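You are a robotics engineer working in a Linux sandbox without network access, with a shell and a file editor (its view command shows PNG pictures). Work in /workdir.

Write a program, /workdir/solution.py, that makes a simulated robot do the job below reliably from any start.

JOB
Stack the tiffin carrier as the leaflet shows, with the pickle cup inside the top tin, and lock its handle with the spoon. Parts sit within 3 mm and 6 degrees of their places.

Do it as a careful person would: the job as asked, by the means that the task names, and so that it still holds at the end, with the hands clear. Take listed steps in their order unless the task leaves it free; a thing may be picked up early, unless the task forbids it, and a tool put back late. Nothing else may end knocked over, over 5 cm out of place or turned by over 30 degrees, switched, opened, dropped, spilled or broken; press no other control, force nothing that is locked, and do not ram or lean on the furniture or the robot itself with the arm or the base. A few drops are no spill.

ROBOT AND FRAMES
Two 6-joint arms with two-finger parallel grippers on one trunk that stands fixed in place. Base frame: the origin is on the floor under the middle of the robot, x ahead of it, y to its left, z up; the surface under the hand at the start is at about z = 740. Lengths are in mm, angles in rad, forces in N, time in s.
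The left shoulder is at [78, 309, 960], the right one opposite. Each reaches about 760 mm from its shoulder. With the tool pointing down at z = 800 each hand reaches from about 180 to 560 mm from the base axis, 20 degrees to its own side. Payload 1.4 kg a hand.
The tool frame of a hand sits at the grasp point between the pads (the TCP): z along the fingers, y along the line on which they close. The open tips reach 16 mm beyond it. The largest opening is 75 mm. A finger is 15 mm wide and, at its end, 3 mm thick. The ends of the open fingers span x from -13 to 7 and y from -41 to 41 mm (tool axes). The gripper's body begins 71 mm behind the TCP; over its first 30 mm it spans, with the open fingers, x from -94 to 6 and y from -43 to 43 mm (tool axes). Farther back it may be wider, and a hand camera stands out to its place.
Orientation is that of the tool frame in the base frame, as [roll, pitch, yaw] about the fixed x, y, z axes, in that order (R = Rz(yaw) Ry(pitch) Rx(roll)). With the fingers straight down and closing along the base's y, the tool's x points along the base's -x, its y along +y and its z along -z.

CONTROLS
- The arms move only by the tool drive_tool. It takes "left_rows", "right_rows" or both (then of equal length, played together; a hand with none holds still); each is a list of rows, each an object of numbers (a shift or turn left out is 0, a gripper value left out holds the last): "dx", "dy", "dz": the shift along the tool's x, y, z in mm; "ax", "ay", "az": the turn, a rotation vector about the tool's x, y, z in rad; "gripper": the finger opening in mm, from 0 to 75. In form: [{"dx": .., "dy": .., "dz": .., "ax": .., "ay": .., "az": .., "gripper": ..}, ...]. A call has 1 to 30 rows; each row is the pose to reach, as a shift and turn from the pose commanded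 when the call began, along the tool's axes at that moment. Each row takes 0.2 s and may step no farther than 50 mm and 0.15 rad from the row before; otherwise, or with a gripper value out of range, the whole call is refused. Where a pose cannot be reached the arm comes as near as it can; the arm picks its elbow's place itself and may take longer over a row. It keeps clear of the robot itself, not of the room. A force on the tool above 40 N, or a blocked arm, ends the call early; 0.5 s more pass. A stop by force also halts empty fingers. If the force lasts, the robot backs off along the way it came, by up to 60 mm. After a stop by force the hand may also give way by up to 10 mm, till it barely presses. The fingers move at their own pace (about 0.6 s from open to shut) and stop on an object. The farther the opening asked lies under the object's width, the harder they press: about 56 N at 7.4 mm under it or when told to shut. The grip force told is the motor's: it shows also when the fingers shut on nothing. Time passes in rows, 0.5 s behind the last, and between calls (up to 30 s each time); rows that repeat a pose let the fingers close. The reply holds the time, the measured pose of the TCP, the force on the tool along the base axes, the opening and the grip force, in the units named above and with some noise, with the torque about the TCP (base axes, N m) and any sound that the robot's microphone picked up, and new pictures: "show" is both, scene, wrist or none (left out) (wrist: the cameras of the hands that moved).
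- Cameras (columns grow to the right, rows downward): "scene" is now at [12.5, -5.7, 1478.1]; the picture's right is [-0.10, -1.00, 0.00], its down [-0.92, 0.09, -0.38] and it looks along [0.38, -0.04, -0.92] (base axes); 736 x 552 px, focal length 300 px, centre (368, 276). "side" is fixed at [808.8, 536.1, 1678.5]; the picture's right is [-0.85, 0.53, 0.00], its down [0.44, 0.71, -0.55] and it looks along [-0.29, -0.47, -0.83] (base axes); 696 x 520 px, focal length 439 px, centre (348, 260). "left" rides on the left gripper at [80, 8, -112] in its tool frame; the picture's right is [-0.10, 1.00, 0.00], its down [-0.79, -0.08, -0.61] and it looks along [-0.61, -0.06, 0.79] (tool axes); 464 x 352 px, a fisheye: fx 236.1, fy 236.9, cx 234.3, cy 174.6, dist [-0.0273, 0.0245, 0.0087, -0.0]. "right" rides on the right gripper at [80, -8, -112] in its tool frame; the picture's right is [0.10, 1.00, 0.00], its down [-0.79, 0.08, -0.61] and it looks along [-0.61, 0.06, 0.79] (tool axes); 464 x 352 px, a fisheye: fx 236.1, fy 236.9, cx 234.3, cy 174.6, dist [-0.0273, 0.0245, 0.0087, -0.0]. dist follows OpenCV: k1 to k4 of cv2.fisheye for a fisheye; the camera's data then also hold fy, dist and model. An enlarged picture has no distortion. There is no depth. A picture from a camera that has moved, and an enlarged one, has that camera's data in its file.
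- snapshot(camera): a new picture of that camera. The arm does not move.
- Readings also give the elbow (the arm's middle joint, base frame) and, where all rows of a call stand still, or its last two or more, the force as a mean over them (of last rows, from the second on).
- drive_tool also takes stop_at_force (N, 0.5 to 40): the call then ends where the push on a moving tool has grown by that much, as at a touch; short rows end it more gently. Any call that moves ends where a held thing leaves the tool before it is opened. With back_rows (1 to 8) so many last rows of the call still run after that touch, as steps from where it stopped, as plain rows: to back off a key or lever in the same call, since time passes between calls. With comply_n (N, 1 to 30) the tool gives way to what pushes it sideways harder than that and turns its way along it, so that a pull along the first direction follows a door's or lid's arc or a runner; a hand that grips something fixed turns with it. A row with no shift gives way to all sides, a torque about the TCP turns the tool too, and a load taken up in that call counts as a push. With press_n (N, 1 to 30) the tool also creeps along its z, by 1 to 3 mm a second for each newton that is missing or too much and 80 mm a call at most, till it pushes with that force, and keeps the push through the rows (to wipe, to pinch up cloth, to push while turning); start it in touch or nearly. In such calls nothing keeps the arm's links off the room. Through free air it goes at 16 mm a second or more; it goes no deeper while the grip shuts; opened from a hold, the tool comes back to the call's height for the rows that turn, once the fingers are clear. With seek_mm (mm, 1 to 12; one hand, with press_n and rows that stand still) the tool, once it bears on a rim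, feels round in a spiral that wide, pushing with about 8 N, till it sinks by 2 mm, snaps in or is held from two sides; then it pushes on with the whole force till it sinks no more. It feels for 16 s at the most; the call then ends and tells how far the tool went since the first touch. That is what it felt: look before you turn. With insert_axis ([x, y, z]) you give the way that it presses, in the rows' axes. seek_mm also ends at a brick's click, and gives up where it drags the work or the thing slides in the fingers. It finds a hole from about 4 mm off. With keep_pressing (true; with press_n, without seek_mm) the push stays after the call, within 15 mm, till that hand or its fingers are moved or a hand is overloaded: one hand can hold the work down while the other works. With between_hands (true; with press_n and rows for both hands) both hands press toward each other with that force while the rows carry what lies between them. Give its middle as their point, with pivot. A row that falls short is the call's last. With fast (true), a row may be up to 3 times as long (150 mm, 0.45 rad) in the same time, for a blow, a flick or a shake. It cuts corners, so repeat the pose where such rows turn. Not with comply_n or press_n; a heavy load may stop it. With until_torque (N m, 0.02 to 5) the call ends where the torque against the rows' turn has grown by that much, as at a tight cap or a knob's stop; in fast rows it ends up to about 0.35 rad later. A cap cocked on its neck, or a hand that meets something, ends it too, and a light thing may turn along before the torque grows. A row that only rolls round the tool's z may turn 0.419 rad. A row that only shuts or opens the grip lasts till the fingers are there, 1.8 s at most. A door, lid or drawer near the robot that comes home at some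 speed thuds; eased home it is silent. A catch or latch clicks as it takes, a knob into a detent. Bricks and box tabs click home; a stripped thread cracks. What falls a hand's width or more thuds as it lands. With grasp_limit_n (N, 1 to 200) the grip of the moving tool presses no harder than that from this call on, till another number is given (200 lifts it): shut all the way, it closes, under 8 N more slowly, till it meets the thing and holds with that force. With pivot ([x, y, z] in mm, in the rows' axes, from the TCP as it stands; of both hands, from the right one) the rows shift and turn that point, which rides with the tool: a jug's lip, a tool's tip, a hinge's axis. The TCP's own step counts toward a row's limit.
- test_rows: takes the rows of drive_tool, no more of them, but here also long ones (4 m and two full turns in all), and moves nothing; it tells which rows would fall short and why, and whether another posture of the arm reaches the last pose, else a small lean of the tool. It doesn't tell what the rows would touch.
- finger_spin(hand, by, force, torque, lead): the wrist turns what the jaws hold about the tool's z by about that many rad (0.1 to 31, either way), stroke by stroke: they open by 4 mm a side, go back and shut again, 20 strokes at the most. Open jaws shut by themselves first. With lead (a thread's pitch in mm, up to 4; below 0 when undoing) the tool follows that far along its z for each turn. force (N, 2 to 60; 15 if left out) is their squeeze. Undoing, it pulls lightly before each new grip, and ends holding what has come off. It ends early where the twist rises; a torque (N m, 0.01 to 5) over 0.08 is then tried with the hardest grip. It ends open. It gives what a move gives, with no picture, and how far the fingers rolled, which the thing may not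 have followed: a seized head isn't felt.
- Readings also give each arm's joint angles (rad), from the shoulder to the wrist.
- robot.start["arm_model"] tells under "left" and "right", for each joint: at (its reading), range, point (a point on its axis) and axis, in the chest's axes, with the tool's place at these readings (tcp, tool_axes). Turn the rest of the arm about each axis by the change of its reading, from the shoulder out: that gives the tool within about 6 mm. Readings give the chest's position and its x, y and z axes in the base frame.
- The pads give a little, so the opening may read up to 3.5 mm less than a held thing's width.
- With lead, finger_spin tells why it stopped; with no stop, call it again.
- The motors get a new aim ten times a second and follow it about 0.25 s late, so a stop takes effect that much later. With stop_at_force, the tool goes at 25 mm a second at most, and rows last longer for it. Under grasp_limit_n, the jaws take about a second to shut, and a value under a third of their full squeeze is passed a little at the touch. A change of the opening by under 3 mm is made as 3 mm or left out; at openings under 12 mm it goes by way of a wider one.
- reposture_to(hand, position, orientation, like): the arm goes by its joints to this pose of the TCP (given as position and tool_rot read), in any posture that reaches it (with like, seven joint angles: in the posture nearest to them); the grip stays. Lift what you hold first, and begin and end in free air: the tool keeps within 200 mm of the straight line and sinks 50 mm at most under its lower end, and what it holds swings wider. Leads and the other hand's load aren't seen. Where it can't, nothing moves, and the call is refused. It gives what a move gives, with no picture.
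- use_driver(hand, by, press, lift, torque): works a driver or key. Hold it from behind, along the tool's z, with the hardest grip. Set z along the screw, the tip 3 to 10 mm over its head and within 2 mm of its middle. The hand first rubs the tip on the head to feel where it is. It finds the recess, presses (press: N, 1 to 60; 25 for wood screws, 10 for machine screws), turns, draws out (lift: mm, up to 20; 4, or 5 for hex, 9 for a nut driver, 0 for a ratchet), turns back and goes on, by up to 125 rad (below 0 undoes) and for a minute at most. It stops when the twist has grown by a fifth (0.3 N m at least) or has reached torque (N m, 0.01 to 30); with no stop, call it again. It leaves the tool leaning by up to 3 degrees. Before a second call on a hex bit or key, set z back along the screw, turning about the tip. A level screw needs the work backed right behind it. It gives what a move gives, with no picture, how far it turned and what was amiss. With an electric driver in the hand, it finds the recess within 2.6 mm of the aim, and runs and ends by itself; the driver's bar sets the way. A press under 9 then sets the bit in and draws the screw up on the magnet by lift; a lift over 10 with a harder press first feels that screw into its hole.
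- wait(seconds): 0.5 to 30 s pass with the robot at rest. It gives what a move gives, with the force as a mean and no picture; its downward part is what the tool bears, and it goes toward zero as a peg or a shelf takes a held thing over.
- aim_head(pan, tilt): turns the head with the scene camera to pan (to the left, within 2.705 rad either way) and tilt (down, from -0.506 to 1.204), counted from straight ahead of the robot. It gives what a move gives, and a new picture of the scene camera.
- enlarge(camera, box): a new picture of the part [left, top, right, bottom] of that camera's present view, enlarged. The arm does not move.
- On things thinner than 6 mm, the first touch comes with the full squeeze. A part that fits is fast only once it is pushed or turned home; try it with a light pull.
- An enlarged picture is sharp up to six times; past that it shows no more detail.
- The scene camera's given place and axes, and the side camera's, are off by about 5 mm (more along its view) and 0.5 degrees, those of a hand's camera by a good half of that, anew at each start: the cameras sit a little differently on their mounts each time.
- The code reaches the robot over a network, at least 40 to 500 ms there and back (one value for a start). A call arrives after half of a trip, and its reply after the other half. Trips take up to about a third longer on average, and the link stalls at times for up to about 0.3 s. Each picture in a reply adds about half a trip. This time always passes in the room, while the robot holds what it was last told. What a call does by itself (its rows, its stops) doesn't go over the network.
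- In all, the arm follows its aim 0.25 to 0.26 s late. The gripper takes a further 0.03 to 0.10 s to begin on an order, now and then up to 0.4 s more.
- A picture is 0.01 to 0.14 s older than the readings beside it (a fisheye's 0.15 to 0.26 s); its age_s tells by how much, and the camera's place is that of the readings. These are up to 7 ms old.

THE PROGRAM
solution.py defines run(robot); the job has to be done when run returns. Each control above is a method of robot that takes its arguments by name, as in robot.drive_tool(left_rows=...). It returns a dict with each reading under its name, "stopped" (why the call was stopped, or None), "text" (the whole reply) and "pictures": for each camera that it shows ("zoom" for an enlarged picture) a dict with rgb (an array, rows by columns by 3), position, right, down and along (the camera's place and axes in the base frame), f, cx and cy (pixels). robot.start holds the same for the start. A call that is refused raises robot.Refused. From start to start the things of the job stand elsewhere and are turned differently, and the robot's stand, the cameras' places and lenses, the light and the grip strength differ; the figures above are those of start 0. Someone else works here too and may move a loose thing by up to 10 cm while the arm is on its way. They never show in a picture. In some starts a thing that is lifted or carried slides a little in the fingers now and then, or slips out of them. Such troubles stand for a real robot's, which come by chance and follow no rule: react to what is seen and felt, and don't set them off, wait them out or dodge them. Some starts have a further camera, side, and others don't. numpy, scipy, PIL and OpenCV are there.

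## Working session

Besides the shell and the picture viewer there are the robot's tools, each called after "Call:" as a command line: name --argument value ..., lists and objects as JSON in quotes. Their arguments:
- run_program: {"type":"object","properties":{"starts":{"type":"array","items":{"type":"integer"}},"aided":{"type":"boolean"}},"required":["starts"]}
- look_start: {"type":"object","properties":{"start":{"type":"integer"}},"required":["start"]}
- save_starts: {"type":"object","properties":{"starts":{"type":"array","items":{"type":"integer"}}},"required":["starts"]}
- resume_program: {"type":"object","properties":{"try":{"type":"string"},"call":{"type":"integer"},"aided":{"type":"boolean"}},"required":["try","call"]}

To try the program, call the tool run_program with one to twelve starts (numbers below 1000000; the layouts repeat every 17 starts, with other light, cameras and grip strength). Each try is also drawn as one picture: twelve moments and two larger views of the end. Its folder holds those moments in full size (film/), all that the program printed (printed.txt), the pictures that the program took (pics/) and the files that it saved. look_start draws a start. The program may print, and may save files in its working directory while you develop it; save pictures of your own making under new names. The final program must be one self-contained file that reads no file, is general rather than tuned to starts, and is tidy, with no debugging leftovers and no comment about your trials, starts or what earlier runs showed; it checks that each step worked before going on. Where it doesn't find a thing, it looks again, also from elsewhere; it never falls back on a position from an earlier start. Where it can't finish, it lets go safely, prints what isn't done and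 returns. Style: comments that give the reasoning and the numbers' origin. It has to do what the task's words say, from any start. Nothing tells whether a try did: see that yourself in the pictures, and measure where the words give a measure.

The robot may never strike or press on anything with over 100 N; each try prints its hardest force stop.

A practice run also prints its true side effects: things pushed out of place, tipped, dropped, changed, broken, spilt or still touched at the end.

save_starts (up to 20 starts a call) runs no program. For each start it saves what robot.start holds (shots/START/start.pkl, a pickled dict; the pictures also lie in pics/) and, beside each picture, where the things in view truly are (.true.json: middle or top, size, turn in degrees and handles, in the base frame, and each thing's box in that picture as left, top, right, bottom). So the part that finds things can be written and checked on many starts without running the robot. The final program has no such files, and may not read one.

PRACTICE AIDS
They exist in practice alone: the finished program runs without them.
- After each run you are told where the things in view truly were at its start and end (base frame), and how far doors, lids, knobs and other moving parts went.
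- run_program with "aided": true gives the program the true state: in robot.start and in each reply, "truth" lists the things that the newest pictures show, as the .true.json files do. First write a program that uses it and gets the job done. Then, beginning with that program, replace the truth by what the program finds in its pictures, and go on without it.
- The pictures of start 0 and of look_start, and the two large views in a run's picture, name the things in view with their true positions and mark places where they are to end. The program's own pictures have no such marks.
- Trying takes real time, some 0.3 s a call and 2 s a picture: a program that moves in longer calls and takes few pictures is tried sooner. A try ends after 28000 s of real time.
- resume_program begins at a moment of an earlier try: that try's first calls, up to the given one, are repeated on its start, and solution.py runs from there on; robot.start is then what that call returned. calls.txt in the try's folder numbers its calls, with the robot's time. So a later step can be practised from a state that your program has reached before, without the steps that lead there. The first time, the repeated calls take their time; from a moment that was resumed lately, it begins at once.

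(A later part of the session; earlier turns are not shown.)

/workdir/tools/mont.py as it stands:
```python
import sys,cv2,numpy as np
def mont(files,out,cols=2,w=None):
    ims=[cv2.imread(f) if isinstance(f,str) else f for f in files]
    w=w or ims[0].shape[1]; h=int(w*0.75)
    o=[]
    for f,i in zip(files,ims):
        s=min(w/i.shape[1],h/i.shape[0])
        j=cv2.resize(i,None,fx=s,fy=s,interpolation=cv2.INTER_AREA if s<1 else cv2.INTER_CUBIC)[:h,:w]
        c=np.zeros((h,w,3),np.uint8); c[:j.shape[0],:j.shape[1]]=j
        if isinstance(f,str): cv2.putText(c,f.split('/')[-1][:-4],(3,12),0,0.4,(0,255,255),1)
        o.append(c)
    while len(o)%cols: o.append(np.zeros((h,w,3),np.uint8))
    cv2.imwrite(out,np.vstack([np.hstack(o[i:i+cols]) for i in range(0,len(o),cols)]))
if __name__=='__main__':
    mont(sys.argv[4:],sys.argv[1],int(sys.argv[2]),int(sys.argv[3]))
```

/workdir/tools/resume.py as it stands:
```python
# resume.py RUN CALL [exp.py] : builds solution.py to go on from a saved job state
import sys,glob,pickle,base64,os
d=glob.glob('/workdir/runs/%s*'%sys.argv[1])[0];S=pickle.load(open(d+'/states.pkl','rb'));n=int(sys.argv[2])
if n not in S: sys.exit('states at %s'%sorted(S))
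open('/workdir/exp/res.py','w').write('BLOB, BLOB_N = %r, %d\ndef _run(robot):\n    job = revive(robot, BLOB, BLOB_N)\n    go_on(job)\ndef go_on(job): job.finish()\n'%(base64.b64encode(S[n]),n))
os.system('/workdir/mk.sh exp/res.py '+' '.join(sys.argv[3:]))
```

```bash
cd /workdir; cat src/40_arm.py; cat dev/hooks.py; cat mk.sh; cat tools/lg.sh; cat tools/lib.py; cat tools/state.py; cat tools/show.py
```

```text
# ------------------------------------------------------------------- robot


class Setback(Exception):
    """A step didn't go as planned; the job looks again and tries anew."""


class Load:
    """A part in a hand: its kind, its grasp, its pose in tool axes, and how to get rid of it."""

    def __init__(self, kind, grasp, origin, reading):
        self.kind, self.grasp = kind, grasp
        self.in_hand = inv(grasp.tool)
        self.origin = origin  # where it was taken; None once it had better stay where it is
        self.origin_reading = reading
        self.way_out = None  # a tool pose to back out to, where it can't simply be lifted


class Arm:
    """One arm: turns poses into rows, and lands where it should in spite of joint friction.

    A pose has three forms: the aim that is commanded, the reading of the motors, and where
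    the tool truly is by the last picture.
    """

    # Friction makes each joint trail its aim by about this dead band, and move in small
    # jumps. Aims that swing through the band and die away centre the joints, to about 0.5 mm
    # at the tool. The elbow swings against the shoulder, so the tool itself barely stirs.
    DEAD_BAND = np.array([3.5, 9, 7, 4, 4, 4]) / 1000
    SWINGS = np.outer([2.6, -2.2, 1.85, -1.55, 1.3, -1.1, 0.9, -0.75, 0],
                      DEAD_BAND * [1, 1, -1, 1, 1, 1])
    STIFFNESS = np.array([80, 80, 80, 10, 10, 10]) * 1000.0  # N mm per rad, from force and give

    def __init__(self, rig, hand):
        self.rig, self.hand, self.load = rig, hand, None
        self.aim, self.aim_is_sure = self.reading, True
        self.sag = np.zeros(6)  # aim less reading, by joint, with the friction centred
        self.shift, self.skew = np.zeros(3), np.zeros(3)  # true pose less reading
        self.mount = inv(self.reading) @ camera_place(rig.lenses[hand])

    @property
    def reading(self):
        reply = self.rig.reply
        return pose(reply[self.hand + "_position"],
                    Rotation.from_euler("xyz", reply[self.hand + "_tool_rot"]).as_matrix())

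    @property
    def tool(self):
        return pose(self.reading[:3, 3] + self.shift, rot(self.skew) @ self.reading[:3, :3])

    @property
    def opening(self):
        return self.rig.reply[self.hand + "_opening"]

    @property
    def force(self):
        return np.array(self.rig.reply[self.hand + "_wrist_force"])

    def seen_at(self, tool):
        """Takes this as the true pose, if the readings can be that far off; tells if so."""
        shift, skew = offset(self.reading, tool)
        credible = norm(shift[:2]) < 45 and abs(shift[2]) < 22 and norm(skew) < 14 * DEG
        if credible:
            self.shift, self.skew = shift, skew
        return credible

    def reading_for(self, tool, share=1.0):
        return pose(tool[:3, 3] - share * self.shift, rot(-share * self.skew) @ tool[:3, :3])

    def bodies(self, fingers_only=False):
        bodies = [apply(self.tool, body) for body in gripper_bodies(self.opening, fingers_only)]
        return bodies if fingers_only else bodies + link_bodies(self.hand, self.reading)

    def play(self, aims, opening=None, **options):
        """Runs through aims, a row each; returns why it ended early, or None."""
        for first in range(0, len(aims), 30):
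            batch = np.array(aims[first:first + 30])
            rows = [dict(zip(("dx", "dy", "dz", "ax", "ay", "az"),
                             np.r_[step[:3, 3], rotvec(step[:3, :3])].tolist()))
                    for step in inv(self.aim) @ batch]
            if opening is not None:
                rows[0]["gripper"] = float(opening)
            reply = self.rig.robot.drive_tool(**{self.hand + "_rows": rows}, **options)
            start, self.aim, self.rig.reply = self.aim, batch[-1], reply
            if reply["stopped"] or "out of reach" in reply["text"]:
                self.aim, self.aim_is_sure = self.reading, False
                # A stop resets the aim; where the robot shuns itself, it stays where it got to.
                short = re.search(r"row (\d+): the arm would meet.*?short by ([\d.]+)", reply["text"])
                if short and not reply["stopped"]:
                    before, row = [start, *batch][int(short[1]) - 1:][:2]
                    length = max(norm(offset(before, row)[0]), float(short[2]), 0.1)
                    self.aim = between(row, before, float(short[2]) / length)
                return reply["stopped"] or "out of reach"
        return None

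    def aims_at(self, joints):
        return tools_at(self.hand, np.clip(joints + self.sag, JOINT_LOW, JOINT_HIGH))

    def follow(self, readings, stride, **options):
        """Moves so that the readings follow a chain; returns why it ended early, or None."""
        joints = joints_for(self.hand, np.array([self.reading, *readings]))
        # Each joint is led by its dead band, or the tool would swerve as they set off in turn.
        rates = np.diff(joints, axis=0) * len(readings)
        aims = self.aims_at(joints[1:] + 0.9 * self.DEAD_BAND * np.clip(rates / 0.004, -1, 1))
        rows = paced(np.array([self.aim, *aims]), stride)
        return self.play(rows + rows[-1:], **options)  # the last row lets it arrive

    def insist(self, stopped):
        if stopped:
            raise Setback(f"the {self.hand} arm was stopped: {stopped}")

    def glide(self, tool, stride=10, slack=np.inf, loose=Z):
        """A straight move of the true tool, then settling till it reads within slack."""
        goal = self.reading_for(tool)
        if apart(self.reading, goal) > 3 or slack == np.inf:
            self.insist(self.follow([between(self.reading, goal, share)
                                     for share in np.linspace(0.08, 1, 12)], stride))
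        joints = joints_for(self.hand, goal)
        for _ in range(3):
            if apart(self.reading, goal, loose) < slack:
                break
            self.insist(self.play(self.aims_at(joints + self.SWINGS)))
            # The limit keeps the aim from creeping on and on where the tool bears on something.
            self.sag = np.clip(self.sag + 0.5 * (joints - joints_for(self.hand, self.reading)),
                               -0.022, 0.022)

    def press_down(self, force):
        """Bears down with this force, and lets up again.

        Each joint's aim is set ahead by as much as the force bends it, so nothing pushes sideways.
        """
        joints = joints_for(self.hand, self.reading)
        heights = tools_at(self.hand, joints + 1e-4 * np.eye(7, 6))[:, 2, 3]
        give = (heights[6] - heights[:6]) / 1e-4 / self.STIFFNESS
        eased, asked = self.aim, 0.0

        def ramp(to):
            levels = np.linspace(asked, to, int(abs(to - asked) / 2.5) + 2)[1:]
            return tools_at(self.hand,
                            joints_for(self.hand, eased) + np.outer([*levels, to, to, to], give))

        for _ in range(4):
            missing = force - self.force[2]
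            if missing < 1.5 or asked > 1.3 * force or self.play(ramp(asked + 0.8 * missing)):
                break
            asked += 0.8 * missing
        self.insist(self.play(paced(np.array([self.aim, eased]), 6) + [eased] * 2))

    def rise_to(self, height):
        """Goes straight up. After a stop the aim is uncertain, so it is set anew in free air."""
        self.glide(shifted(self.tool, Z * max(height - self.tool[2, 3], 0)))
        if not self.aim_is_sure:
            aim, reply = self.aims_at(joints_for(self.hand, self.reading))[0], self.rig.reply
            self.rig.reply = self.rig.robot.reposture_to(
                hand=self.hand, position=aim[:3, 3].tolist(),
                orientation=Rotation.from_matrix(aim[:3, :3]).as_euler("xyz").tolist(),
                like=reply[self.hand + "_joint angles"])
            self.aim, self.aim_is_sure = aim, True

    def travel(self, tool, solids, opening=None):
        """A long move round the obstacles. The error seen at its start fades on the way."""
        if opening and abs(opening - self.opening) > 3:
            self.grip(opening)  # the robot keeps clear of itself by the opening it sets out with
        width, load = self.opening, self.load
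        balls = laden_balls(width, load.kind, load.in_hand) if load else gripper_balls(width)
        chain = route(self.hand, self.tool, tool, balls, solids)
        if chain is None:
            raise Setback(f"no free way for the {self.hand} arm")
        along = effort(chain)
        shares = np.clip(1 - along / max(along[-1], 400), 0, 1)
        readings = [self.reading_for(*pair) for pair in zip(chain, shares)]
        self.shift, self.skew = self.shift * shares[-1], self.skew * shares[-1]
        self.sag *= 0.5  # much of it belongs to the posture that is left behind
        self.insist(self.follow(readings, 25 if load else 40))

    def grip(self, opening, **options):
        self.play([self.aim] * 3, opening, **options)

    def measure_mount(self):
        """Finds where the hand's camera sits, by the open fingertips; tells if it did."""
        view = self.rig.enlarged(self.hand, apply(self.tool, corners((0, 0, -10), (5, 55, 26))), 6)
        fit = locate("fingers", self.tool, view, 14, spreads(10, 10, 0.2, 0.2), turn=0)
        if fit.share > 0.6:
            self.mount = inv(fit.place) @ view.place
        return fit.share > 0.9


class Rig:
    """The robot: its arms, its last readings, and enlarged views from its cameras."""

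    def __init__(self, robot):
        self.robot, self.reply = robot, robot.start
        self.lenses = {name: robot.snapshot(camera=name)["pictures"][name]
                       for name in ("scene", *ARM_FOOT)}
        self.arms = {hand: Arm(self, hand) for hand in ARM_FOOT}
        self.head = camera_place(self.lenses["scene"])

    def overview(self):
        return View(self.robot.snapshot(camera="scene")["pictures"]["scene"], self.head)

    def camera(self, name):
        return self.head if name == "scene" else self.arms[name].tool @ self.arms[name].mount

    def enlarged(self, name, points, margin):
        """A view that holds the points with margin mm round them."""
        lens = self.lenses[name]
        local = apply(inv(self.camera(name)), points)
        local = (local[:, None] + margin * np.array([X, -X, Y, -Y])).reshape(-1, 3)
        if name == "scene":
            offsets = local[:, :2] / local[:, 2:]
        else:  # the fisheye's radius grows with the angle, to within a percent
            offsets = unit(local[:, :2]) * np.arctan2(norm(local[:, :2]), local[:, 2])[:, None]
        pixels = offsets * lens["f"] + [lens["cx"], lens["cy"]]
        size = np.array(lens["rgb"].shape[1::-1])
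        # Undone, the fisheye's outermost columns would swamp the rest of the picture.
        border = np.array([0 if name == "scene" else 30, 0])
        low = np.clip(pixels.min(axis=0), border, size - border - 40)
        high = np.clip(pixels.max(axis=0), low + 40, size - border)
        reply = self.robot.enlarge(camera=name, box=np.r_[low, high].tolist())
        return View(reply["pictures"]["zoom"], self.camera(name))


# DEV HOOKS
import pickle, time, traceback, sys, builtins, base64
np.set_printoptions(precision=1, suppress=True, linewidth=200)
LOG = []; STATES = {}; _logf = []
def log(*a):
    if not _logf: _logf.append(open('log.txt', 'w'))
    builtins.print(*a, file=_logf[0], flush=True)
def print(*a, **k):
    log(Proxy.n, *a); builtins.print(Proxy.n, *[str(x)[:110] for x in a])
class Proxy:
    n = 0; t = 0.0; last = None; F = np.zeros(3); truth = {}
    def __init__(s, r): s.r = r; s.start = r.start; s.Refused = r.Refused
    def __getattr__(s, k):
        f = getattr(s.r, k)
        def g(**a):
            out = f(**a); Proxy.n += 1; Proxy.last = out
            if out.get('time'): Proxy.t = out['time']
            if k == 'reposture_to': log('   reposture', Proxy.n, np.array(a['position']), out[a['hand'] + '_position'], out['stopped'])
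            if k == 'drive_tool':
                h = 'left' if 'left_rows' in a else 'right'
                Proxy.F = np.array(out[h + '_wrist_force'])
                odd = [l for l in out['text'].split('\n') if 'out of reach' in l or not l.startswith(('left', 'right', 'chest', 'head', 'time', 'stops so far'))]
                if out['stopped'] or odd: log('   !!', Proxy.n, out['stopped'], odd)
                if norm(Proxy.F) > 12: log('   force', Proxy.n, Proxy.F, out[h + '_position'])
            return out
        return g
NAMES = {'tiffin frame': 'frame', 'tiffin tin': 'tin', 'tin lid': 'lid', 'pickle cup': 'cup', 'carrying handle': 'handle', 'locking spoon': 'spoon'}
def true_of(kind, place):
    kind = kind.split()[0]
    T = [t for t in (Proxy.last or {}).get('truth') or [] if NAMES.get(t['name']) == kind]
    if not T: return ''
    t = min(T, key=lambda t: norm(np.array(t['centre']) - place[:3, 3] - Z * HEIGHT[kind] / 2))
    return 'T %d %d %.0f y%d t%d' % (*t['centre'][:2], t['centre'][2] - t['size'][2] / 2 * (kind != 'spoon'), t['yaw'], t['tilt'])
def note(who, kind, guess, view, fit, a=(), k={}):
    LOG.append(dict(n=getattr(view, 'n', Proxy.n), who=who, kind=kind, guess=guess, cam=view.place, a=a, k=k, fit=fit.place, share=fit.share, truth=(Proxy.last or {}).get('truth')))
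    d, r = offset(guess, fit.place)
    log(' %3d %-10s %-6s %.2f/%.2f %s t%.1f y%.0f d%s r%s F%s %s' % (Proxy.n, who, kind, fit.share, fit.seen, fit.place[:3, 3], tilt_of(fit.place) / DEG, yaw_of(fit.place) / DEG, d, r / DEG, np.rint(Proxy.F).astype(int), true_of(kind, fit.place)))
_locate = locate
def locate(kind, guess, view, span, spread=FREE, turn=8 * DEG, riders=(), bodies=()):
    fit = _locate(kind, guess, view, span, spread, turn, riders, bodies)
    note(sys._getframe(1).f_code.co_name, kind, guess, view, fit, (span, spread, turn), dict(riders=riders, bodies=bodies))
    return fit
_triangulate = triangulate
def triangulate(place, sights, span, spread):
    fit = _triangulate(place, sights, span, spread)
    note('stereo', 'spoon', place, sights[1][1], fit, (span, spread), dict(bodies=sights[1][2]))
    if JOB:
        P = inv(JOB[0].bench.spoon_seat()) @ fit.place
        log('       tip', apply(P, -100 * X[None])[0], 'bowl', apply(P, BOWL * X[None])[0], 'rot', rotvec(P[:3, :3]) / DEG, 'shown %.0f' % shank_shown(fit.place[None], *sights[1][1:])[0])
    return fit
JOB = []
def after(cls, name, f):
    o = getattr(cls, name)
    def g(*a, **k):
        r = o(*a, **k); f(r, *a, **k); return r
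    setattr(cls, name, g)
def before(cls, name, f):
    o = getattr(cls, name)
    def g(*a, **k):
        f(*a, **k); return o(*a, **k)
    setattr(cls, name, g)
SUMMARY = []
before(Job, "achieve", lambda s, *a: JOB.insert(0, s))
def _take(s, m, *a, **k):
    SUMMARY.append('%s@%d' % (m.part.kind[:3], Proxy.n))
    log('TAKE', Proxy.n, 't=%.0f' % Proxy.t, m.part.kind, m.hand, m.part.place[:3, 3], '->', m.goal[:3, 3], 'lean %.0f cost %.1f' % (m.grasp.family[1] / DEG, m.cost), np.array(m.grasp.family[0]))
before(Job, 'close_on', _take)
after(Rig, 'enlarged', lambda r, *a, **k: setattr(r, 'n', Proxy.n))
after(Arm, 'grip', lambda r, s, o, **k: log('   grip', Proxy.n, o, '->', s.opening, 'shift', s.shift, 'skew', s.skew / DEG, 'sag', s.sag * 1000, 'F', Proxy.F))
after(Arm, 'seen_at', lambda r, s, t: LOG.append(dict(n=Proxy.n, who='seen', hand=s.hand, reading=s.reading, tool=t, load=s.load and s.load.kind)))
after(Job, 'sight_load', lambda r, s, arm: log('     in hand off', *[v * k for v, k in zip(offset(inv(arm.load.grasp.tool), arm.load.in_hand), (1, 1 / DEG))]))
before(Bench, 'accept', lambda s, p: log('SEATED?', Proxy.n, len(s.layers), p.kind, *[v * k for v, k in zip(offset(s.seat(), p.place), (1, 1 / DEG))]))
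after(Bench, 'accept', lambda r, s, p: (SUMMARY.append('ok' if r else 'NO'), log('   ->', r)))
def freeze(o, memo):
    if isinstance(o, (Plan, Proxy)): return None
    if isinstance(o, dict): return {k: (('shape', v.shape) if k == 'rgb' else freeze(v, memo)) for k, v in o.items() if k not in ('pictures', 'truth')}
    if isinstance(o, list): return [freeze(v, memo) for v in o]
    if type(o).__name__ in globals() and hasattr(o, '__dict__'):
        if id(o) not in memo:
            memo[id(o)] = d = {'__c': type(o).__name__}; d.update(freeze(o.__dict__, memo))
        return memo[id(o)]
    return o
def thaw(o, memo):
    if isinstance(o, list): return [thaw(v, memo) for v in o]
    if not isinstance(o, dict): return o
    if '__c' not in o: return {k: (np.zeros(v[1], np.uint8) if k == 'rgb' else thaw(v, memo)) for k, v in o.items()}
    if id(o) not in memo:
        c = globals()[o['__c']]; memo[id(o)] = x = c.__new__(c); x.__dict__.update({k: thaw(v, memo) for k, v in o.items() if k != '__c'})
    return memo[id(o)]
for _n in ('add_layer', 'lock'):
    if hasattr(Job, _n): before(Job, _n, lambda s, *a: STATES.__setitem__(Proxy.n, pickle.dumps(freeze(s, {}))))
def revive(robot, blob, n):
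    job = thaw(pickle.loads(base64.b64decode(blob)), {}); job.rig.robot = robot; Proxy.n = n
    job.bench.plan = Plan(job.rig.overview()); return job
_run = run
def run(robot):
    try: _run(Proxy(robot))
    except Exception: builtins.print(traceback.format_exc()[-700:]); log(traceback.format_exc())
    pickle.dump(LOG, open('log.pkl', 'wb')); pickle.dump(STATES, open('states.pkl', 'wb'))
    builtins.print(' '.join(SUMMARY), 'cpu %.0f' % time.process_time())
#!/bin/bash
# mk.sh [extra dev files]: solution.py = src + dev hooks (+extras); mk.sh final: src only
cd /workdir
if [ "$1" = final ]; then cat src/*.py > solution.py; else cat src/*.py dev/hooks.py "$@" > solution.py; fi
python3 -c "import solution"
#!/bin/bash
# lg.sh RUN n0 n1 : compact log lines
python3 - "$@" <<'P'
import sys,re,glob
f=glob.glob('/workdir/runs/%s*'%sys.argv[1]);f=min(f,key=len)+'/log.txt';a,b=int(sys.argv[2]),int(sys.argv[3]);n=0
for l in open(f):
    m=re.match(r'\s*(?:TAKE|grip|SEATED\?|!!|force)?\s*(\d+) ',l)
    if m: n=int(m.group(1))
    if a<=n<=b: print(re.sub(r'\.(?=[ \]])','',re.sub(r' +',' ',l.rstrip())).replace('[ ','[').replace(' ]',']').replace('-0 ','0 ').replace('-0]','0]')[:190])
P
import pickle,json,time,glob,sys,os
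os.chdir('/workdir')
for f in sorted(glob.glob('src/[1-3]*.py')): exec(compile(open(f).read(),f,'exec'))
np.set_printoptions(precision=1,suppress=True,linewidth=190)
sys.path.insert(0,'tools')
from mont import mont
def load(f):
    j=json.load(open(f[:-4]+'.json'));j['rgb']=cv2.imread(f)[...,::-1].copy();return j
def view_of(f):
    p=load(f);return View(p,camera_place(p))
def overlay(view,kind,place,bodies=(),im=None,k=1,col=(0,255,0)):
    if im is None:
        im=np.clip(view.rgb[...,::-1]*1.2,0,255).astype(np.uint8).copy()
        if k!=1: im=cv2.resize(im,None,fx=k,fy=k,interpolation=cv2.INTER_CUBIC)
    d=Drawn(kind,place,view,bodies)
    for p,a in zip(d.pixels,d.along):
        q=lambda x:tuple(np.rint(((x+.5)*k-.5)*16).astype(int).tolist())
        cv2.line(im,q(p-a*.6),q(p+a*.6),col,1,cv2.LINE_AA,4)
    return im
def cal(kind):
    return [(P,View(load(f),C),f) for k,P,f,C in pickle.load(open('tools/cal.pkl','rb')) if k==kind]
FLAT=(50,50,.01,1e-4,1e-4,.3)
def crop(im,view,pts,k=1,m=10):
    p=view.project(pts)*k;a=np.maximum(p.min(0)-m,0).astype(int);b=(p.max(0)+m).astype(int);return im[a[1]:b[1],a[0]:b[0]]
def sharp_score(kind,C,spread=FLAT):
    s=0
    for P,v,*b in C:
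        b=b[0] if b and not isinstance(b[0],str) else []
        fit=refine(kind,P,[(v,b)],spread,(1.6,1.0,.8));d=Drawn(kind,fit.place,v,b);sc=v.scale_at(d.points.mean(0))
        o,h=find_steps(v,d,1.2*sc);s+=np.mean((h>0)/(1+(o/sc/.3)**2))
    return s/len(C)
def tune(kind,make,p,C,spread=FLAT,steps=(.6,.3,.15)):
    def ev(p):
        EDGES[kind]=lambda eye:make(eye,**p);return sharp_score(kind,C,spread)
    best=ev(p);print(round(best,3))
    for st in steps:
        for rep in range(3):
            ch=False
            for k in p:
                for sg in(1,-1):
                    moved=False
                    while True:
                        q={**p,k:round(p[k]+sg*st,2)};e=ev(q)
                        if e>best+1e-4: best,p,ch,moved=e,q,True,True
                        else: break
                    if moved: break
            if not ch: break
    print(round(best,3),p);ev(p);return p
def logs(run):
    d=glob.glob('runs/%s*'%run)[0];return d,pickle.load(open(d+'/log.pkl','rb'))
def logview(d,e): return View(load('%s/pics/%03d_zoom.png'%(d,e['n'])),e['cam'])
def hid(e,P): return [apply(P,b) for b in e['k'].get('riders',())]+list(e['k'].get('bodies',()))
def plot(series,w=600,h=450,title=''):
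    im=np.full((h,w,3),255,np.uint8);A=np.vstack([np.c_[x,y] for x,y in series]);lo,hi=A.min(0),A.max(0);hi=hi+1e-9
    f=lambda p:(((p-lo)/(hi-lo)*[w-60,50-h])+[45,h-25]).astype(np.int32)
    for ax in(0,1):
        st=10**np.floor(np.log10((hi-lo)[ax]/2));st*=1 if (hi-lo)[ax]/st<10 else 2
        for g in np.arange(np.ceil(lo[ax]/st)*st,hi[ax],st):
            a,b=lo.copy(),hi.copy();a[ax]=b[ax]=g;cv2.line(im,f(a),f(b),(220,220,220));cv2.putText(im,'%g'%round(g,4),f(a)+([-8,15] if ax==0 else [-40,4]),0,.4,(0,0,0))
    for (x,y),c in zip(series,itertools.cycle([(200,0,0),(0,150,0),(0,0,220),(0,150,200),(150,0,150)])):
        P=f(np.c_[x,y]);cv2.polylines(im,[P],False,c,1,cv2.LINE_AA)
        for p in P: cv2.circle(im,p,2,c,-1)
    cv2.putText(im,title,(60,16),0,.5,(0,0,0));return im
def picfile(d,n):
    C=[l.split() for l in open(d+'/calls.txt')];C=[int(c[0]) for c in C if c[3] in('enlarge','snapshot','aim_head')]
    F=sorted((f for f in glob.glob(d+'/pics/*.png') if '/000_' not in f),key=lambda f:int(f.split('/')[-1].split('_')[0]));return F[C.index(n)-len(C)]
def logview(d,e): return View(load(picfile(d,e['n'])),e['cam'])
exec(open('/workdir/tools/lib.py').read())
for f in sorted(glob.glob('src/[4-9]*.py')): exec(compile(open(f).read(),f,'exec'))
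_h=open('dev/hooks.py').read();exec(_h[_h.index('def thaw'):_h.index('for _n in')])
def state(run,n):
    d=glob.glob('runs/%s*'%run)[0];S=pickle.load(open(d+'/states.pkl','rb'));k=max(k for k in S if k<=n)
    j=thaw(pickle.loads(S[k]),{})
    C=[l.split() for l in open(d+'/calls.txt')];m=max(int(c[0]) for c in C if c[3]=='snapshot' and int(c[0])<=n)
    j.bench.plan=Plan(View(load(picfile(d,m)),j.rig.head));return j
# show.py RUN cols width n n n ... : overlays of logged fits -> view/a.png
exec(open('/workdir/tools/lib.py').read())
d,L=logs(sys.argv[1]);ims=[]
for n in map(int,sys.argv[4:]):
    im=None
    for e in L:
        if e['n']==n and 'fit' in e:
            v=logview(d,e);B=hid(e,e['fit']);im=overlay(v,e['kind'],e['fit'],B,im=im,col=(0,255,255))
            for b in B: cv2.polylines(im,[cv2.convexHull(np.clip(v.project(b),-9999,9999).astype(np.int32))],True,(200,120,60),1)
    if im is None: im=cv2.imread(picfile(d,n))
    cv2.putText(im,str(n),(4,22),0,.8,(0,255,0),2);ims.append(im)
mont(ims,'view/a.png',int(sys.argv[2]),int(sys.argv[3]))
```

```bash
cd /workdir; cat src/20_vision.py | head -420
```

```text
# ------------------------------------------------------------------- parts
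# Sizes measured on enlarged pictures. A part's origin is the middle of its foot, with x
# along the posts, lugs or slots; the spoon's is the middle of its axis, x toward the bowl.

TABLE = 740.0
POST_X, POST_TOP = 58.3, 177.0
SILL, WINDOW = 155.0, 7.5  # the lower edge and the side of each post's square window
HEIGHT = {"frame": 8.0, "tin": 48.0, "lid": 20.0, "cup": 23.0, "handle": 46.0, "spoon": 7.0}
RADIUS = {"frame": 60.0, "tin": 55.0, "lid": 55.0, "cup": 23.0}
ROUND = ("lid", "cup")
SHANK_RADIUS, BOWL = 2.5, 79.0
ON_REST = pose(21 * Z, rot(15 * DEG * X))  # how the spoon lies over the table, on its rest
OFF_REST = pose(4.5 * Z, rot(-DEG * Y))

# Colour layers in which an edge is looked for; ANY takes a step either way in any of them.
PALE, TEAL, BRIGHT, BLACK, STEEL, ANY = range(6)

# An edge model is an array with a row for each sample: its point, half the stretch of edge
# that it stands for, the direction in which its layer falls, and the layer.


def edge_rows(points, along, falling, layer):
    points = np.atleast_2d(points)
    columns = [np.broadcast_to(v, points.shape) for v in (points, along, falling)]
    return np.column_stack(columns + [np.full(len(points), layer)])


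def ring(radius, z, layer, falling=1, count=60):
    angles = (np.arange(count) + 0.5) * 2 * np.pi / count
    out = np.column_stack([np.cos(angles), np.sin(angles), np.zeros(count)])
    along = np.cross(Z, out) * min(1.5, np.pi * radius / count)
    return edge_rows(out * radius + Z * z, along, out * falling, layer)


def line(a, b, falling, layer, count):
    a, b = np.asarray(a, float), np.asarray(b, float)
    shares = (np.arange(count) + 0.5) / count
    return edge_rows(a + np.outer(shares, b - a), (b - a) * 0.35 / count, falling, layer)


def toward(edges, eye):
    """For samples on an upright wall round the z axis: how squarely it faces the eye."""
    return np.sum(unit(edges[:, :2]) * unit(eye - edges[:, :3])[:, :2], axis=1)


def box_outline(middle, half, eye, layer, spacing, rounding=0.0, axes=(0, 1, 2)):
    """The edges of a box that form its outline as seen from the eye."""
    rows = [np.zeros((0, 10))]
    core = np.asarray(half, float) - rounding
    for axis, s, t in itertools.product(axes, (-1, 1), (-1, 1)):
        along, one, other = np.roll(np.eye(3), -axis, axis=0) * [[1], [s], [t]]
        centre = middle + (one + other) * core
        if ((eye - centre) @ one > 0) != ((eye - centre) @ other > 0):
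            out = unit(np.cross(along, eye - centre))
            out *= np.sign(out @ (one + other))
            centre = centre + rounding * out
            count = int(2 * core[axis] / spacing)
            if count:
                rows.append(line(centre - along * core, centre + along * core, out, layer, count))
    return np.vstack(rows)


def sight_meets_box(points, eye, middle, half):
    sight = points - eye
    sight[np.abs(sight) < 1e-9] = 1e-9
    a, b = (np.subtract(middle, half) - eye) / sight, (np.add(middle, half) - eye) / sight
    return np.minimum(a, b).max(axis=1) < np.maximum(a, b).min(axis=1)


def frame_edges(eye):
    rows = [ring(60, 8, PALE)]
    for x in (-POST_X, POST_X):
        # The posts mirror the table, so their sides are faint; their flat tips shine.
        rows.append(box_outline(np.array([x, 0, 90]), (1.5, 7, 73), eye, ANY, 14, axes=(2,)))
        for s in (-1, 1):
            edge = x + 0.7 * s
            rows.append(line((edge, -3, POST_TOP), (edge, 3, POST_TOP), s * X, PALE, 3))
            rows.append(line((x - 0.5, 3 * s, POST_TOP), (x + 0.5, 3 * s, POST_TOP),
                             s * Y, PALE, 3))
    return np.vstack(rows)


def tin_edges(eye):
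    lugs = []
    for s, t in itertools.product((-1, 1), repeat=2):
        lugs.append(line((56 * s, 8.2 * t, 42), (64 * s, 8.2 * t, 42), -t * Y, PALE, 3))
        lugs.append(line((56 * s, 11.2 * t, 42), (64 * s, 11.2 * t, 42), t * Y, PALE, 3))
        lugs.append(line((64 * s, 8.2 * t, 42), (64 * s, 11.2 * t, 42), s * X, PALE, 1))
    lugs = np.vstack(lugs)
    sight = eye - lugs[:, :3]
    at_rim = lugs[:, :2] + sight[:, :2] * 6 / np.maximum(sight[:, 2:], 1)
    return np.vstack([ring(55, 48, PALE, count=80), lugs[norm(at_rim) > 56]])


def lid_edges(eye):
    """The flange's top: against what lies behind it on the far side, else against shade."""
    far, near = ring(55.1, 20, TEAL), ring(55.2, 20, BRIGHT)
    inner, knob = ring(49.4, 20, BRIGHT, falling=-1, count=40), ring(10, 14.3, BRIGHT, count=16)
    return np.vstack([far[toward(far, eye) < 0.08], near[toward(near, eye) >= 0.08],
                      inner[toward(inner, eye) < -0.1], knob[toward(knob, eye) > 0.1]])


def seated_lid_edges(eye):
    """From low down, the tin's bright rim outshines the flange's top; its foot shows better."""
    far, near = ring(55.1, 20, TEAL), ring(55, 17.7, TEAL)
    inner, knob = ring(49.4, 20, BRIGHT, falling=-1, count=48), ring(10, 14.3, BRIGHT, count=16)
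    return np.vstack([far[toward(far, eye) < 0], near[toward(near, eye) >= 0],
                      inner, knob[toward(knob, eye) > 0.1]])


def handle_edges(eye):
    boxes = [((0, 0, 2.5), (55, 13.8, 2.5), 0), ((0, 0, 2.5), (8.9, 31.9, 2.5), 0),
             ((0, 0, 41.5), (8.8, 31.8, 4.5), 3.4)]
    for s in (-1, 1):
        boxes += [((65.85 * s, 0, 2.5), (4.85, 13.8, 2.5), 0),
                  ((0, 28.2 * s, 21), (8.8, 3.5, 17), 1.5)]
        boxes += [((58 * s, 10.95 * t, 2.5), (3, 2.85, 2.5), 0) for t in (-1, 1)]
    edges = np.vstack([box_outline(np.array(middle), half, eye, BLACK, 4.2, rounding)
                       for middle, half, rounding in boxes])
    beside = edges[:, :3] + 1.6 * edges[:, 6:9]
    covered = [sight_meets_box(beside, eye, middle, half) for middle, half, _ in boxes]
    return edges[~np.any(covered, axis=0)]


def finger_edges(_):
    """The outline of the wide-open fingertips in their own hand's camera, in tool axes."""
    rows = []
    for s in (-1, 1):
        rows += [line((5, 38.2 * s, 16), (5, 40.4 * s, 16), Z, BLACK, 4),
                 line((5, 40.7 * s, 15), (5, 45.3 * s, -10), s * Y, BLACK, 8),
                 line((4, 37.75 * s, 16), (-7, 37.9 * s, 16), Z, BLACK, 3),
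                 line((-10, 37.9 * s, 14), (-33.6, 37.9 * s, -20), -X, BLACK, 12)]
    return np.vstack(rows)


def shank_edges(eye):
    rise = np.arctan2(eye[2], eye[1])
    across = np.array([0, -np.sin(rise), np.cos(rise)])
    rows = [line(-100 * X - 0.4 * across, -100 * X + 0.4 * across, -X, STEEL, 2)]
    for s in (-1, 1):
        side = np.vstack([line((-100, 0.7, 0), (-94, SHANK_RADIUS, 0), s * across, STEEL, 2),
                          line((-94, SHANK_RADIUS, 0), (56, SHANK_RADIUS, 0), s * across, STEEL, 22)])
        # The shank is a mirror. Seen squarely, it is grey only where it throws the sight above
        # the horizon; seen lengthwise, it is grey from side to side.
        lengthwise = np.abs(unit(eye - side[:, :3])[:, 0]) ** 3
        share = s * lengthwise + (1 - lengthwise) * np.sin((s + 1) * np.pi / 4 - rise / 2)
        for column in (1, 4):
            side[:, column:column + 2] = np.outer(side[:, column] * share, across[1:])
        rows.append(side)
    return np.vstack(rows)


def spoon_edges(eye):
    bowl = ring(1, 0.3, STEEL, count=36)
    bowl[:, :6] *= [21, 14, 1, 14, 9, 0]
    bowl[:, 0] += BOWL
    return np.vstack([shank_edges(eye), bowl[bowl[:, 0] > 59.5]])


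# A model's name begins with its part's kind.
EDGES = {"frame": frame_edges, "tin": tin_edges, "lid": lid_edges, "lid in tin": seated_lid_edges,
         "cup": lambda _: ring(RADIUS["cup"], HEIGHT["cup"], PALE, count=48),
         "cup in tin": lambda _: ring(RADIUS["cup"], HEIGHT["cup"], BRIGHT, falling=-1, count=48),
         "handle": handle_edges, "spoon": spoon_edges, "spoon shank": shank_edges,
         "fingers": finger_edges}

# ------------------------------------------------------------------ vision


def camera_place(picture):
    axes = np.column_stack([picture["right"], picture["down"], picture["along"]])
    return pose(picture["position"], Rotation.from_matrix(axes).as_matrix())


def is_table(rgb):
    """The table is a dull red: green is about 0.67 of red, and blue nearly as strong."""
    r, g, b = np.moveaxis(rgb, -1, 0)
    return (g < 0.8 * r) & (g < 1.33 * b)


class View:
    """A picture without distortion, its camera's pose, and its colour layers."""

    def __init__(self, picture, place):
        self.place, self.f = place, picture["f"]
        self.centre = np.array([picture["cx"], picture["cy"]]) - 0.5
        rgb = picture["rgb"].astype(np.float32)
        self.size = np.array(rgb.shape[1::-1])
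        # Exposure differs between cameras, so the table's red is brought to 100.
        table = rgb[::4, ::4][is_table(rgb[::4, ::4])]
        if len(table) > 200:
            rgb *= 100 / np.clip(np.median(table[:, 0]), 60, 170)
        self.rgb = rgb
        r, g, b = np.moveaxis(rgb, -1, 0)
        light = np.maximum(r, g)
        tint = np.abs(r - g) / (light + 10)  # tells a black part from its shadow
        # A mirror may be white or nearly black, but it is greyer than table, wood and lids.
        steel = 25 * np.log(light + 10) - 130 * np.abs(r - (g + b) / 2) / (light + 10)
        self.layers = np.dstack([1.3 * (g - 0.67 * r), 0.7 * (g - r), g,
                                 -0.35 * light - 100 * tint, steel])

    @property
    def eye(self):
        return self.place[:3, 3]

    def project(self, points):
        local = (points - self.eye) @ self.place[:3, :3]
        return self.centre + self.f * local[..., :2] / np.maximum(local[..., 2:], 1.0)

    def on_plane(self, pixels, z):
        flat = (np.asarray(pixels) - self.centre) / self.f
        rays = np.concatenate([flat, np.ones_like(flat[..., :1])], -1) @ self.place[:3, :3].T
        return self.eye + rays * (z - self.eye[2]) / np.minimum(rays[..., 2:], -1e-3)

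    def scale_at(self, point):
        """Pixels per millimetre."""
        return self.f / max((point - self.eye) @ self.place[:3, 2], 30.0)

    def covered(self, pixels, bodies):
        """Which pixels lie outside the picture or within the outline of a convex body."""
        hidden = np.any((pixels < 2) | (pixels > self.size - 3), axis=1)
        for body in bodies:
            hidden |= inside_hull(pixels, self.project(body))
        return hidden


def inside_hull(points, corners):
    hull = cv2.convexHull(corners.astype(np.float32))[:, 0]
    sides, offsets = np.roll(hull, -1, axis=0) - hull, points[:, None] - hull
    return np.all(sides[:, 0] * offsets[..., 1] >= sides[:, 1] * offsets[..., 0], axis=1)


def sample(image, pixels):
    flat = pixels.reshape(pixels.shape[0], -1, 2).astype(np.float32)
    values = cv2.remap(image, flat, None, cv2.INTER_LINEAR, borderMode=cv2.BORDER_REPLICATE)
    return values.reshape(pixels.shape[:-1] + image.shape[2:])


class Drawn:
    """The edges of a part at a pose as a view would show them, less what bodies hide."""

    def __init__(self, kind, place, view, bodies=()):
        edges = EDGES[kind]((view.eye - place[:3, 3]) @ place[:3, :3])
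        self.total = len(edges)
        edges = edges[~view.covered(view.project(apply(place, edges[:, :3])), bodies)]
        self.points, self.layer = apply(place, edges[:, :3]), edges[:, 9].astype(int)
        self.pixels = view.project(self.points)
        self.along = view.project(self.points + edges[:, 3:6] @ place[:3, :3].T) - self.pixels
        falling = view.project(self.points + 0.1 * edges[:, 6:9] @ place[:3, :3].T) - self.pixels
        normal = unit(self.along[:, ::-1] * [1, -1])
        self.normal = normal * np.sign(np.sum(normal * falling, axis=1))[:, None]


def find_steps(view, drawn, reach):
    """Offset (px) and height of the likeliest step across each sample; height 0 if none."""
    pitch, blur = 0.5, 0.9
    kernel = np.arange(-5, 6) * pitch
    kernel = -kernel * np.exp(-0.5 * (kernel / blur) ** 2)
    kernel /= kernel[kernel > 0].sum()
    count = int(reach / pitch) + 7
    offsets = np.arange(-count, count + 1) * pitch
    pixels = (drawn.pixels[:, None, None] + offsets[:, None] * drawn.normal[:, None, None]
              + np.linspace(-1, 1, 7)[:, None, None] * drawn.along[:, None, None])
    profile = sample(view.layers, pixels).mean(axis=1)
    fall = np.lib.stride_tricks.sliding_window_view(profile, len(kernel), axis=1) @ kernel
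    fall = np.dstack([fall, 1.5 * norm(fall[..., :STEEL])])
    rows = np.arange(len(fall))
    fall, offsets = fall[rows, :, drawn.layer], offsets[6:-6]
    before, here, after = fall[:, :-2], fall[:, 1:-1], fall[:, 2:]
    peaks = np.where((here >= before) & (here > after) & (here > 6), here, 0)
    best = np.argmax(np.sqrt(peaks) * np.exp(-0.5 * (offsets / reach) ** 2), axis=1)
    a, b, c = before[rows, best], here[rows, best], after[rows, best]
    fraction = np.clip(0.5 * (c - a) / np.maximum(2 * b - a - c, 1e-6), -0.5, 0.5)
    return offsets[best] + pitch * fraction, peaks[rows, best]


class Fit:
    """A fitted pose; of the samples in view, `share` lie on a step, and `seen` of them all."""

    def __init__(self, place, hits=0.0, shown=1, total=1):
        self.place, self.share, self.seen = place, hits / max(shown, 1), hits / total

    @property
    def good(self):
        return self.share > 0.5 and self.seen > 0.22


def spreads(sideways, height, tilt, turn, roll=None):
    """How far a guess may be off (mm, degrees): along its own x, y and z, and about them."""
    return np.array([sideways, sideways, height, (roll or tilt) * DEG, tilt * DEG, turn * DEG])


def spread_axes(guess):
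    """Takes a shift and turn from the base axes to those of the guess, laid level."""
    return np.kron(np.eye(2), rot(-Z * yaw_of(guess)))


FREE = spreads(50, 12, 8, 15)
UNLEVELLED = spreads(50, 12, 0.6, 15)
STANDING = spreads(50, 0.2, 0.01, 15)
UPRIGHT = spreads(50, 0.4, 0.3, 15)  # for the frame, whose posts show the camera's tilt


def refine(place, sights, spread=FREE, reaches=(3.5, 2.5, 1.6, 1.0, 0.8), prior=None):
    """Pulls edges onto the steps in (model, view, hiding bodies) triples: robust least squares."""
    prior = place if prior is None else prior
    stiffness = spread_axes(prior).T / np.square(spread) @ spread_axes(prior)
    if sights[0][0].startswith(ROUND):
        stiffness[3:, 3:] += 1e6 * np.outer(prior[:3, 2], prior[:3, 2])  # no spin shows
    for reach in reaches:
        matches, shown, total = [], 0, 0
        for model, view, bodies in sights:
            drawn = Drawn(model, place, view, bodies)
            if len(drawn.pixels) < 8:
                return Fit(place)
            scale = view.scale_at(drawn.points.mean(axis=0))
            across, height = find_steps(view, drawn, max(reach * scale, 1.5))
            matches.append((view, apply(inv(place), drawn.points), drawn.normal / scale,
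                            drawn.pixels + across[:, None] * drawn.normal,
                            np.minimum(height / 18, 1)))
            shown, total = shown + len(across), total + drawn.total
        for _ in range(4):
            astray = np.concatenate(offset(prior, place))
            matrix, pull, hits = stiffness.copy(), -stiffness @ astray, 0.0
            for view, local, normal, found, strength in matches:
                points = apply(place, local)
                pixels = view.project(points)
                miss = np.sum((found - pixels) * normal, axis=1)
                slope = np.column_stack([np.sum((view.project(points + 0.01 * axis) - pixels)
                                                * normal, axis=1) for axis in (X, Y, Z)]) / 0.01
                slope = np.hstack([slope, np.cross(points - place[:3, 3], slope)])
                # Neighbouring samples err together, so each counts as good to 0.4 mm only.
                weight = strength / (1 + (2.5 * miss / reach) ** 2) ** 2 / 0.4**2
                matrix += slope.T @ (weight[:, None] * slope)
                pull += slope.T @ (weight * miss)
                hits += np.sum((strength > 0) * np.exp(-(miss / 0.6) ** 4))
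            step = np.linalg.solve(matrix, pull)
            place = pose(place[:3, 3] + step[:3], rot(step[3:]) @ place[:3, :3])
    return Fit(place, hits, shown, total)


class Slopes:
    """A shrunken picture's gradients, for scoring many poses of a model quickly."""

    def __init__(self, view, cell):
        self.cell = max(cell, 1.0)
        blurred = cv2.GaussianBlur(view.layers, (0, 0), 0.7 * self.cell)
        columns, rows = (np.arange(0, n, self.cell) for n in view.size)
        down, right = np.gradient(sample(blurred, np.dstack(np.meshgrid(columns, rows))),
                                  axis=(0, 1))
        slopes = np.stack([right, down], axis=-1)
        self.slopes = np.pad(slopes[:, :, [PALE, TEAL, BRIGHT, BLACK, STEEL, BRIGHT]],
                             ((1, 1), (1, 1), (0, 0), (0, 0)))

    def best_shift(self, drawn, span):
        """The best score of the drawn edges within span px either way, and its shift."""
        steps = np.arange(-int(span / self.cell), int(span / self.cell) + 1)
        cells = np.rint(drawn.pixels / self.cell).astype(int) + 1
        columns = np.clip(cells[:, :1] + steps, 0, self.slopes.shape[1] - 1)[:, None]
        rows = np.clip(cells[:, 1:] + steps, 0, self.slopes.shape[0] - 1)[:, :, None]
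        layer = drawn.layer[:, None, None]
        fall = -np.einsum("nijk,nk->nij", self.slopes[rows, columns, layer], drawn.normal)
        score = np.clip(np.where(layer == ANY, np.abs(fall), fall) / 9, -0.3, 1).sum(axis=0)
        row, column = np.unravel_index(np.argmax(score), score.shape)
        return score[row, column] / drawn.total, steps[[column, row]] * self.cell


def spun(place, angle):
    return place @ level((0, 0, 0), angle)


def locate(kind, guess, view, span, spread=FREE, turn=8 * DEG, riders=(), bodies=()):
    """Finds a part within span mm and turn rad of a guess.

    riders are bodies that hide it and go with it (in its axes); bodies stay where they are.
    """
    def hiding(place):
        return [apply(place, body) for body in riders] + list(bodies)

    middle = apply(guess, Z[None] * HEIGHT.get(kind.split()[0], 0))[0]
    scale, sight = view.scale_at(middle), middle - view.eye
    coarse = Slopes(view, 1.5 * scale)
    has_ring = kind not in ("handle", "spoon")
    turns = [0] if has_ring else np.linspace(-turn, turn, 2 * int(turn / (2.5 * DEG)) + 1)
    # A wrong distance changes the apparent size enough to matter only from close by.
    depths = np.linspace(-0.5, 0.5, 5) * span if norm(sight) < 400 and spread[2] > 5 else (0,)
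    tries = []
    for angle, depth in itertools.product(turns, depths):
        place = shifted(spun(guess, angle), unit(sight) * depth)
        drawn = Drawn(kind, place, view, hiding(place))
        if len(drawn.pixels) >= 8:
            score, shift = coarse.best_shift(drawn, span * scale)
            shift = view.place[:3, :2] @ shift / view.scale_at(middle + unit(sight) * depth)
            if len(depths) == 1:
                shift -= sight * shift[2] / sight[2]
            tries.append((score, shifted(place, shift)))
    best = Fit(guess)
    for _, place in sorted(tries, key=lambda t: -t[0])[:3]:
        fit = refine(place, [(kind, view, hiding(place))], spread)
        if turn and kind in ("tin", "frame"):
            # The ring is placed; the lugs or posts now tell the turn. That starts afresh from
            # the guess, for a lug may have been drawn to its neighbour.
            ringed = spun(fit.place, wrap(yaw_of(place) - yaw_of(fit.place)))
            fine, slack = Slopes(view, 0.7 * scale), 3 * scale * (kind == "frame")
            angle = max(np.arange(-turn, turn, DEG), key=lambda a: fine.best_shift(
                Drawn(kind, spun(ringed, a), view, hiding(ringed)), slack)[0])
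            fit = refine(spun(ringed, angle), [(kind, view, hiding(ringed))], spread,
                         (2.0, 1.4, 1.0, 0.8), prior=spun(place, angle))
        # A fit that strays far beyond the guess's spread has caught something else.
        astray = np.abs(spread_axes(guess) @ np.concatenate(offset(guess, fit.place))) / spread
        if fit.seen > best.seen and astray[2:5].max() < 3.5:
            best = fit
        if best.share > 0.85:
            break
    return best


def shank_shown(places, view, bodies):
    """For each pose of the spoon, how many mm of its shank are greyer than both their sides."""
```

```bash
cd /workdir; sed -i "s/d=glob.glob('runs\/%s\*'%run)\[0\]/d=min(glob.glob('runs\/%s*'%run),key=len)/" tools/lib.py tools/state.py; grep -n glob tools/resume.py; ls runs | tail -14; grep -n "TAKE\|SEATED" runs/036_start6*/log.txt | cut -c1-150
```

```text
2:import sys,glob,pickle,base64,os
3:d=glob.glob('/workdir/runs/%s*'%sys.argv[1])[0];S=pickle.load(open(d+'/states.pkl','rb'));n=int(sys.argv[2])
034_start9
035_start8
036_start1
036_start11
036_start12
036_start13
036_start14
036_start15
036_start16
036_start3
036_start5
036_start6
036_start7
036_start8
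33:TAKE 48 t=36 handle left [296.  -49.1 740. ] -> [306. 350. 740.] lean 0 cost 0.5 across
55:TAKE 85 t=94 frame right [424.6 -34.3 740.1] -> [390.   0. 740.] lean 20 cost 0.4 90
77:TAKE 122 t=147 tin left [433.4 377.1 740. ] -> [389.2  -0.5 745. ] lean 40 cost 4.8 [ 1.4 -1. ]
105:SEATED? 164 0 tin [-0.3  0.3 -1.4] [0.5 0.3 0.4]
111:TAKE 169 t=225 lid left [335.3 179.2 740. ] -> [389.6   0.3 775.3] lean 20 cost 3.3 None
135:SEATED? 204 1 lid [1.2 0.8 0.1] [-0.1 -0.   0. ]
141:TAKE 209 t=294 tin left [475.2 189.8 740. ] -> [390.7  -0.6 791.3] lean 20 cost 7.1 [ 2.1 -1. ]
165:SEATED? 246 2 tin [-0.2  1.5  0.3] [ 0.2 -0.   0.7]
171:TAKE 251 t=361 lid right [ 401.4 -229.1  740. ] -> [391.    0.5 821.7] lean 20 cost 3.6 None
198:SEATED? 290 3 lid [1.1 0.4 0.6] [-0.1 -0.   0. ]
204:TAKE 295 t=435 tin right [ 542.9 -268.9  740. ] -> [391.1  -0.4 837.8] lean 30 cost 2.1 [1. 1.]
230:SEATED? 337 4 tin [ 0.5  0.9 -0.8] [ 0.3  0.  -0.5]
236:TAKE 342 t=511 cup right [ 570.9 -127.2  740. ] -> [391.3  -0.1 842.6] lean 30 cost 3.6 None
255:SEATED? 371 5 cup [ 1.6 -2.7 -0.4] [0.1 0.8 0. ]
285:    log('TAKE', Proxy.n, 't=%.0f' % Proxy.t, m.part.kind, m.hand, m.part.place[:3, 3], '->', m.goal[:3, 3], 'lean %.0f cost %.1f' % (m.grasp.famil
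```

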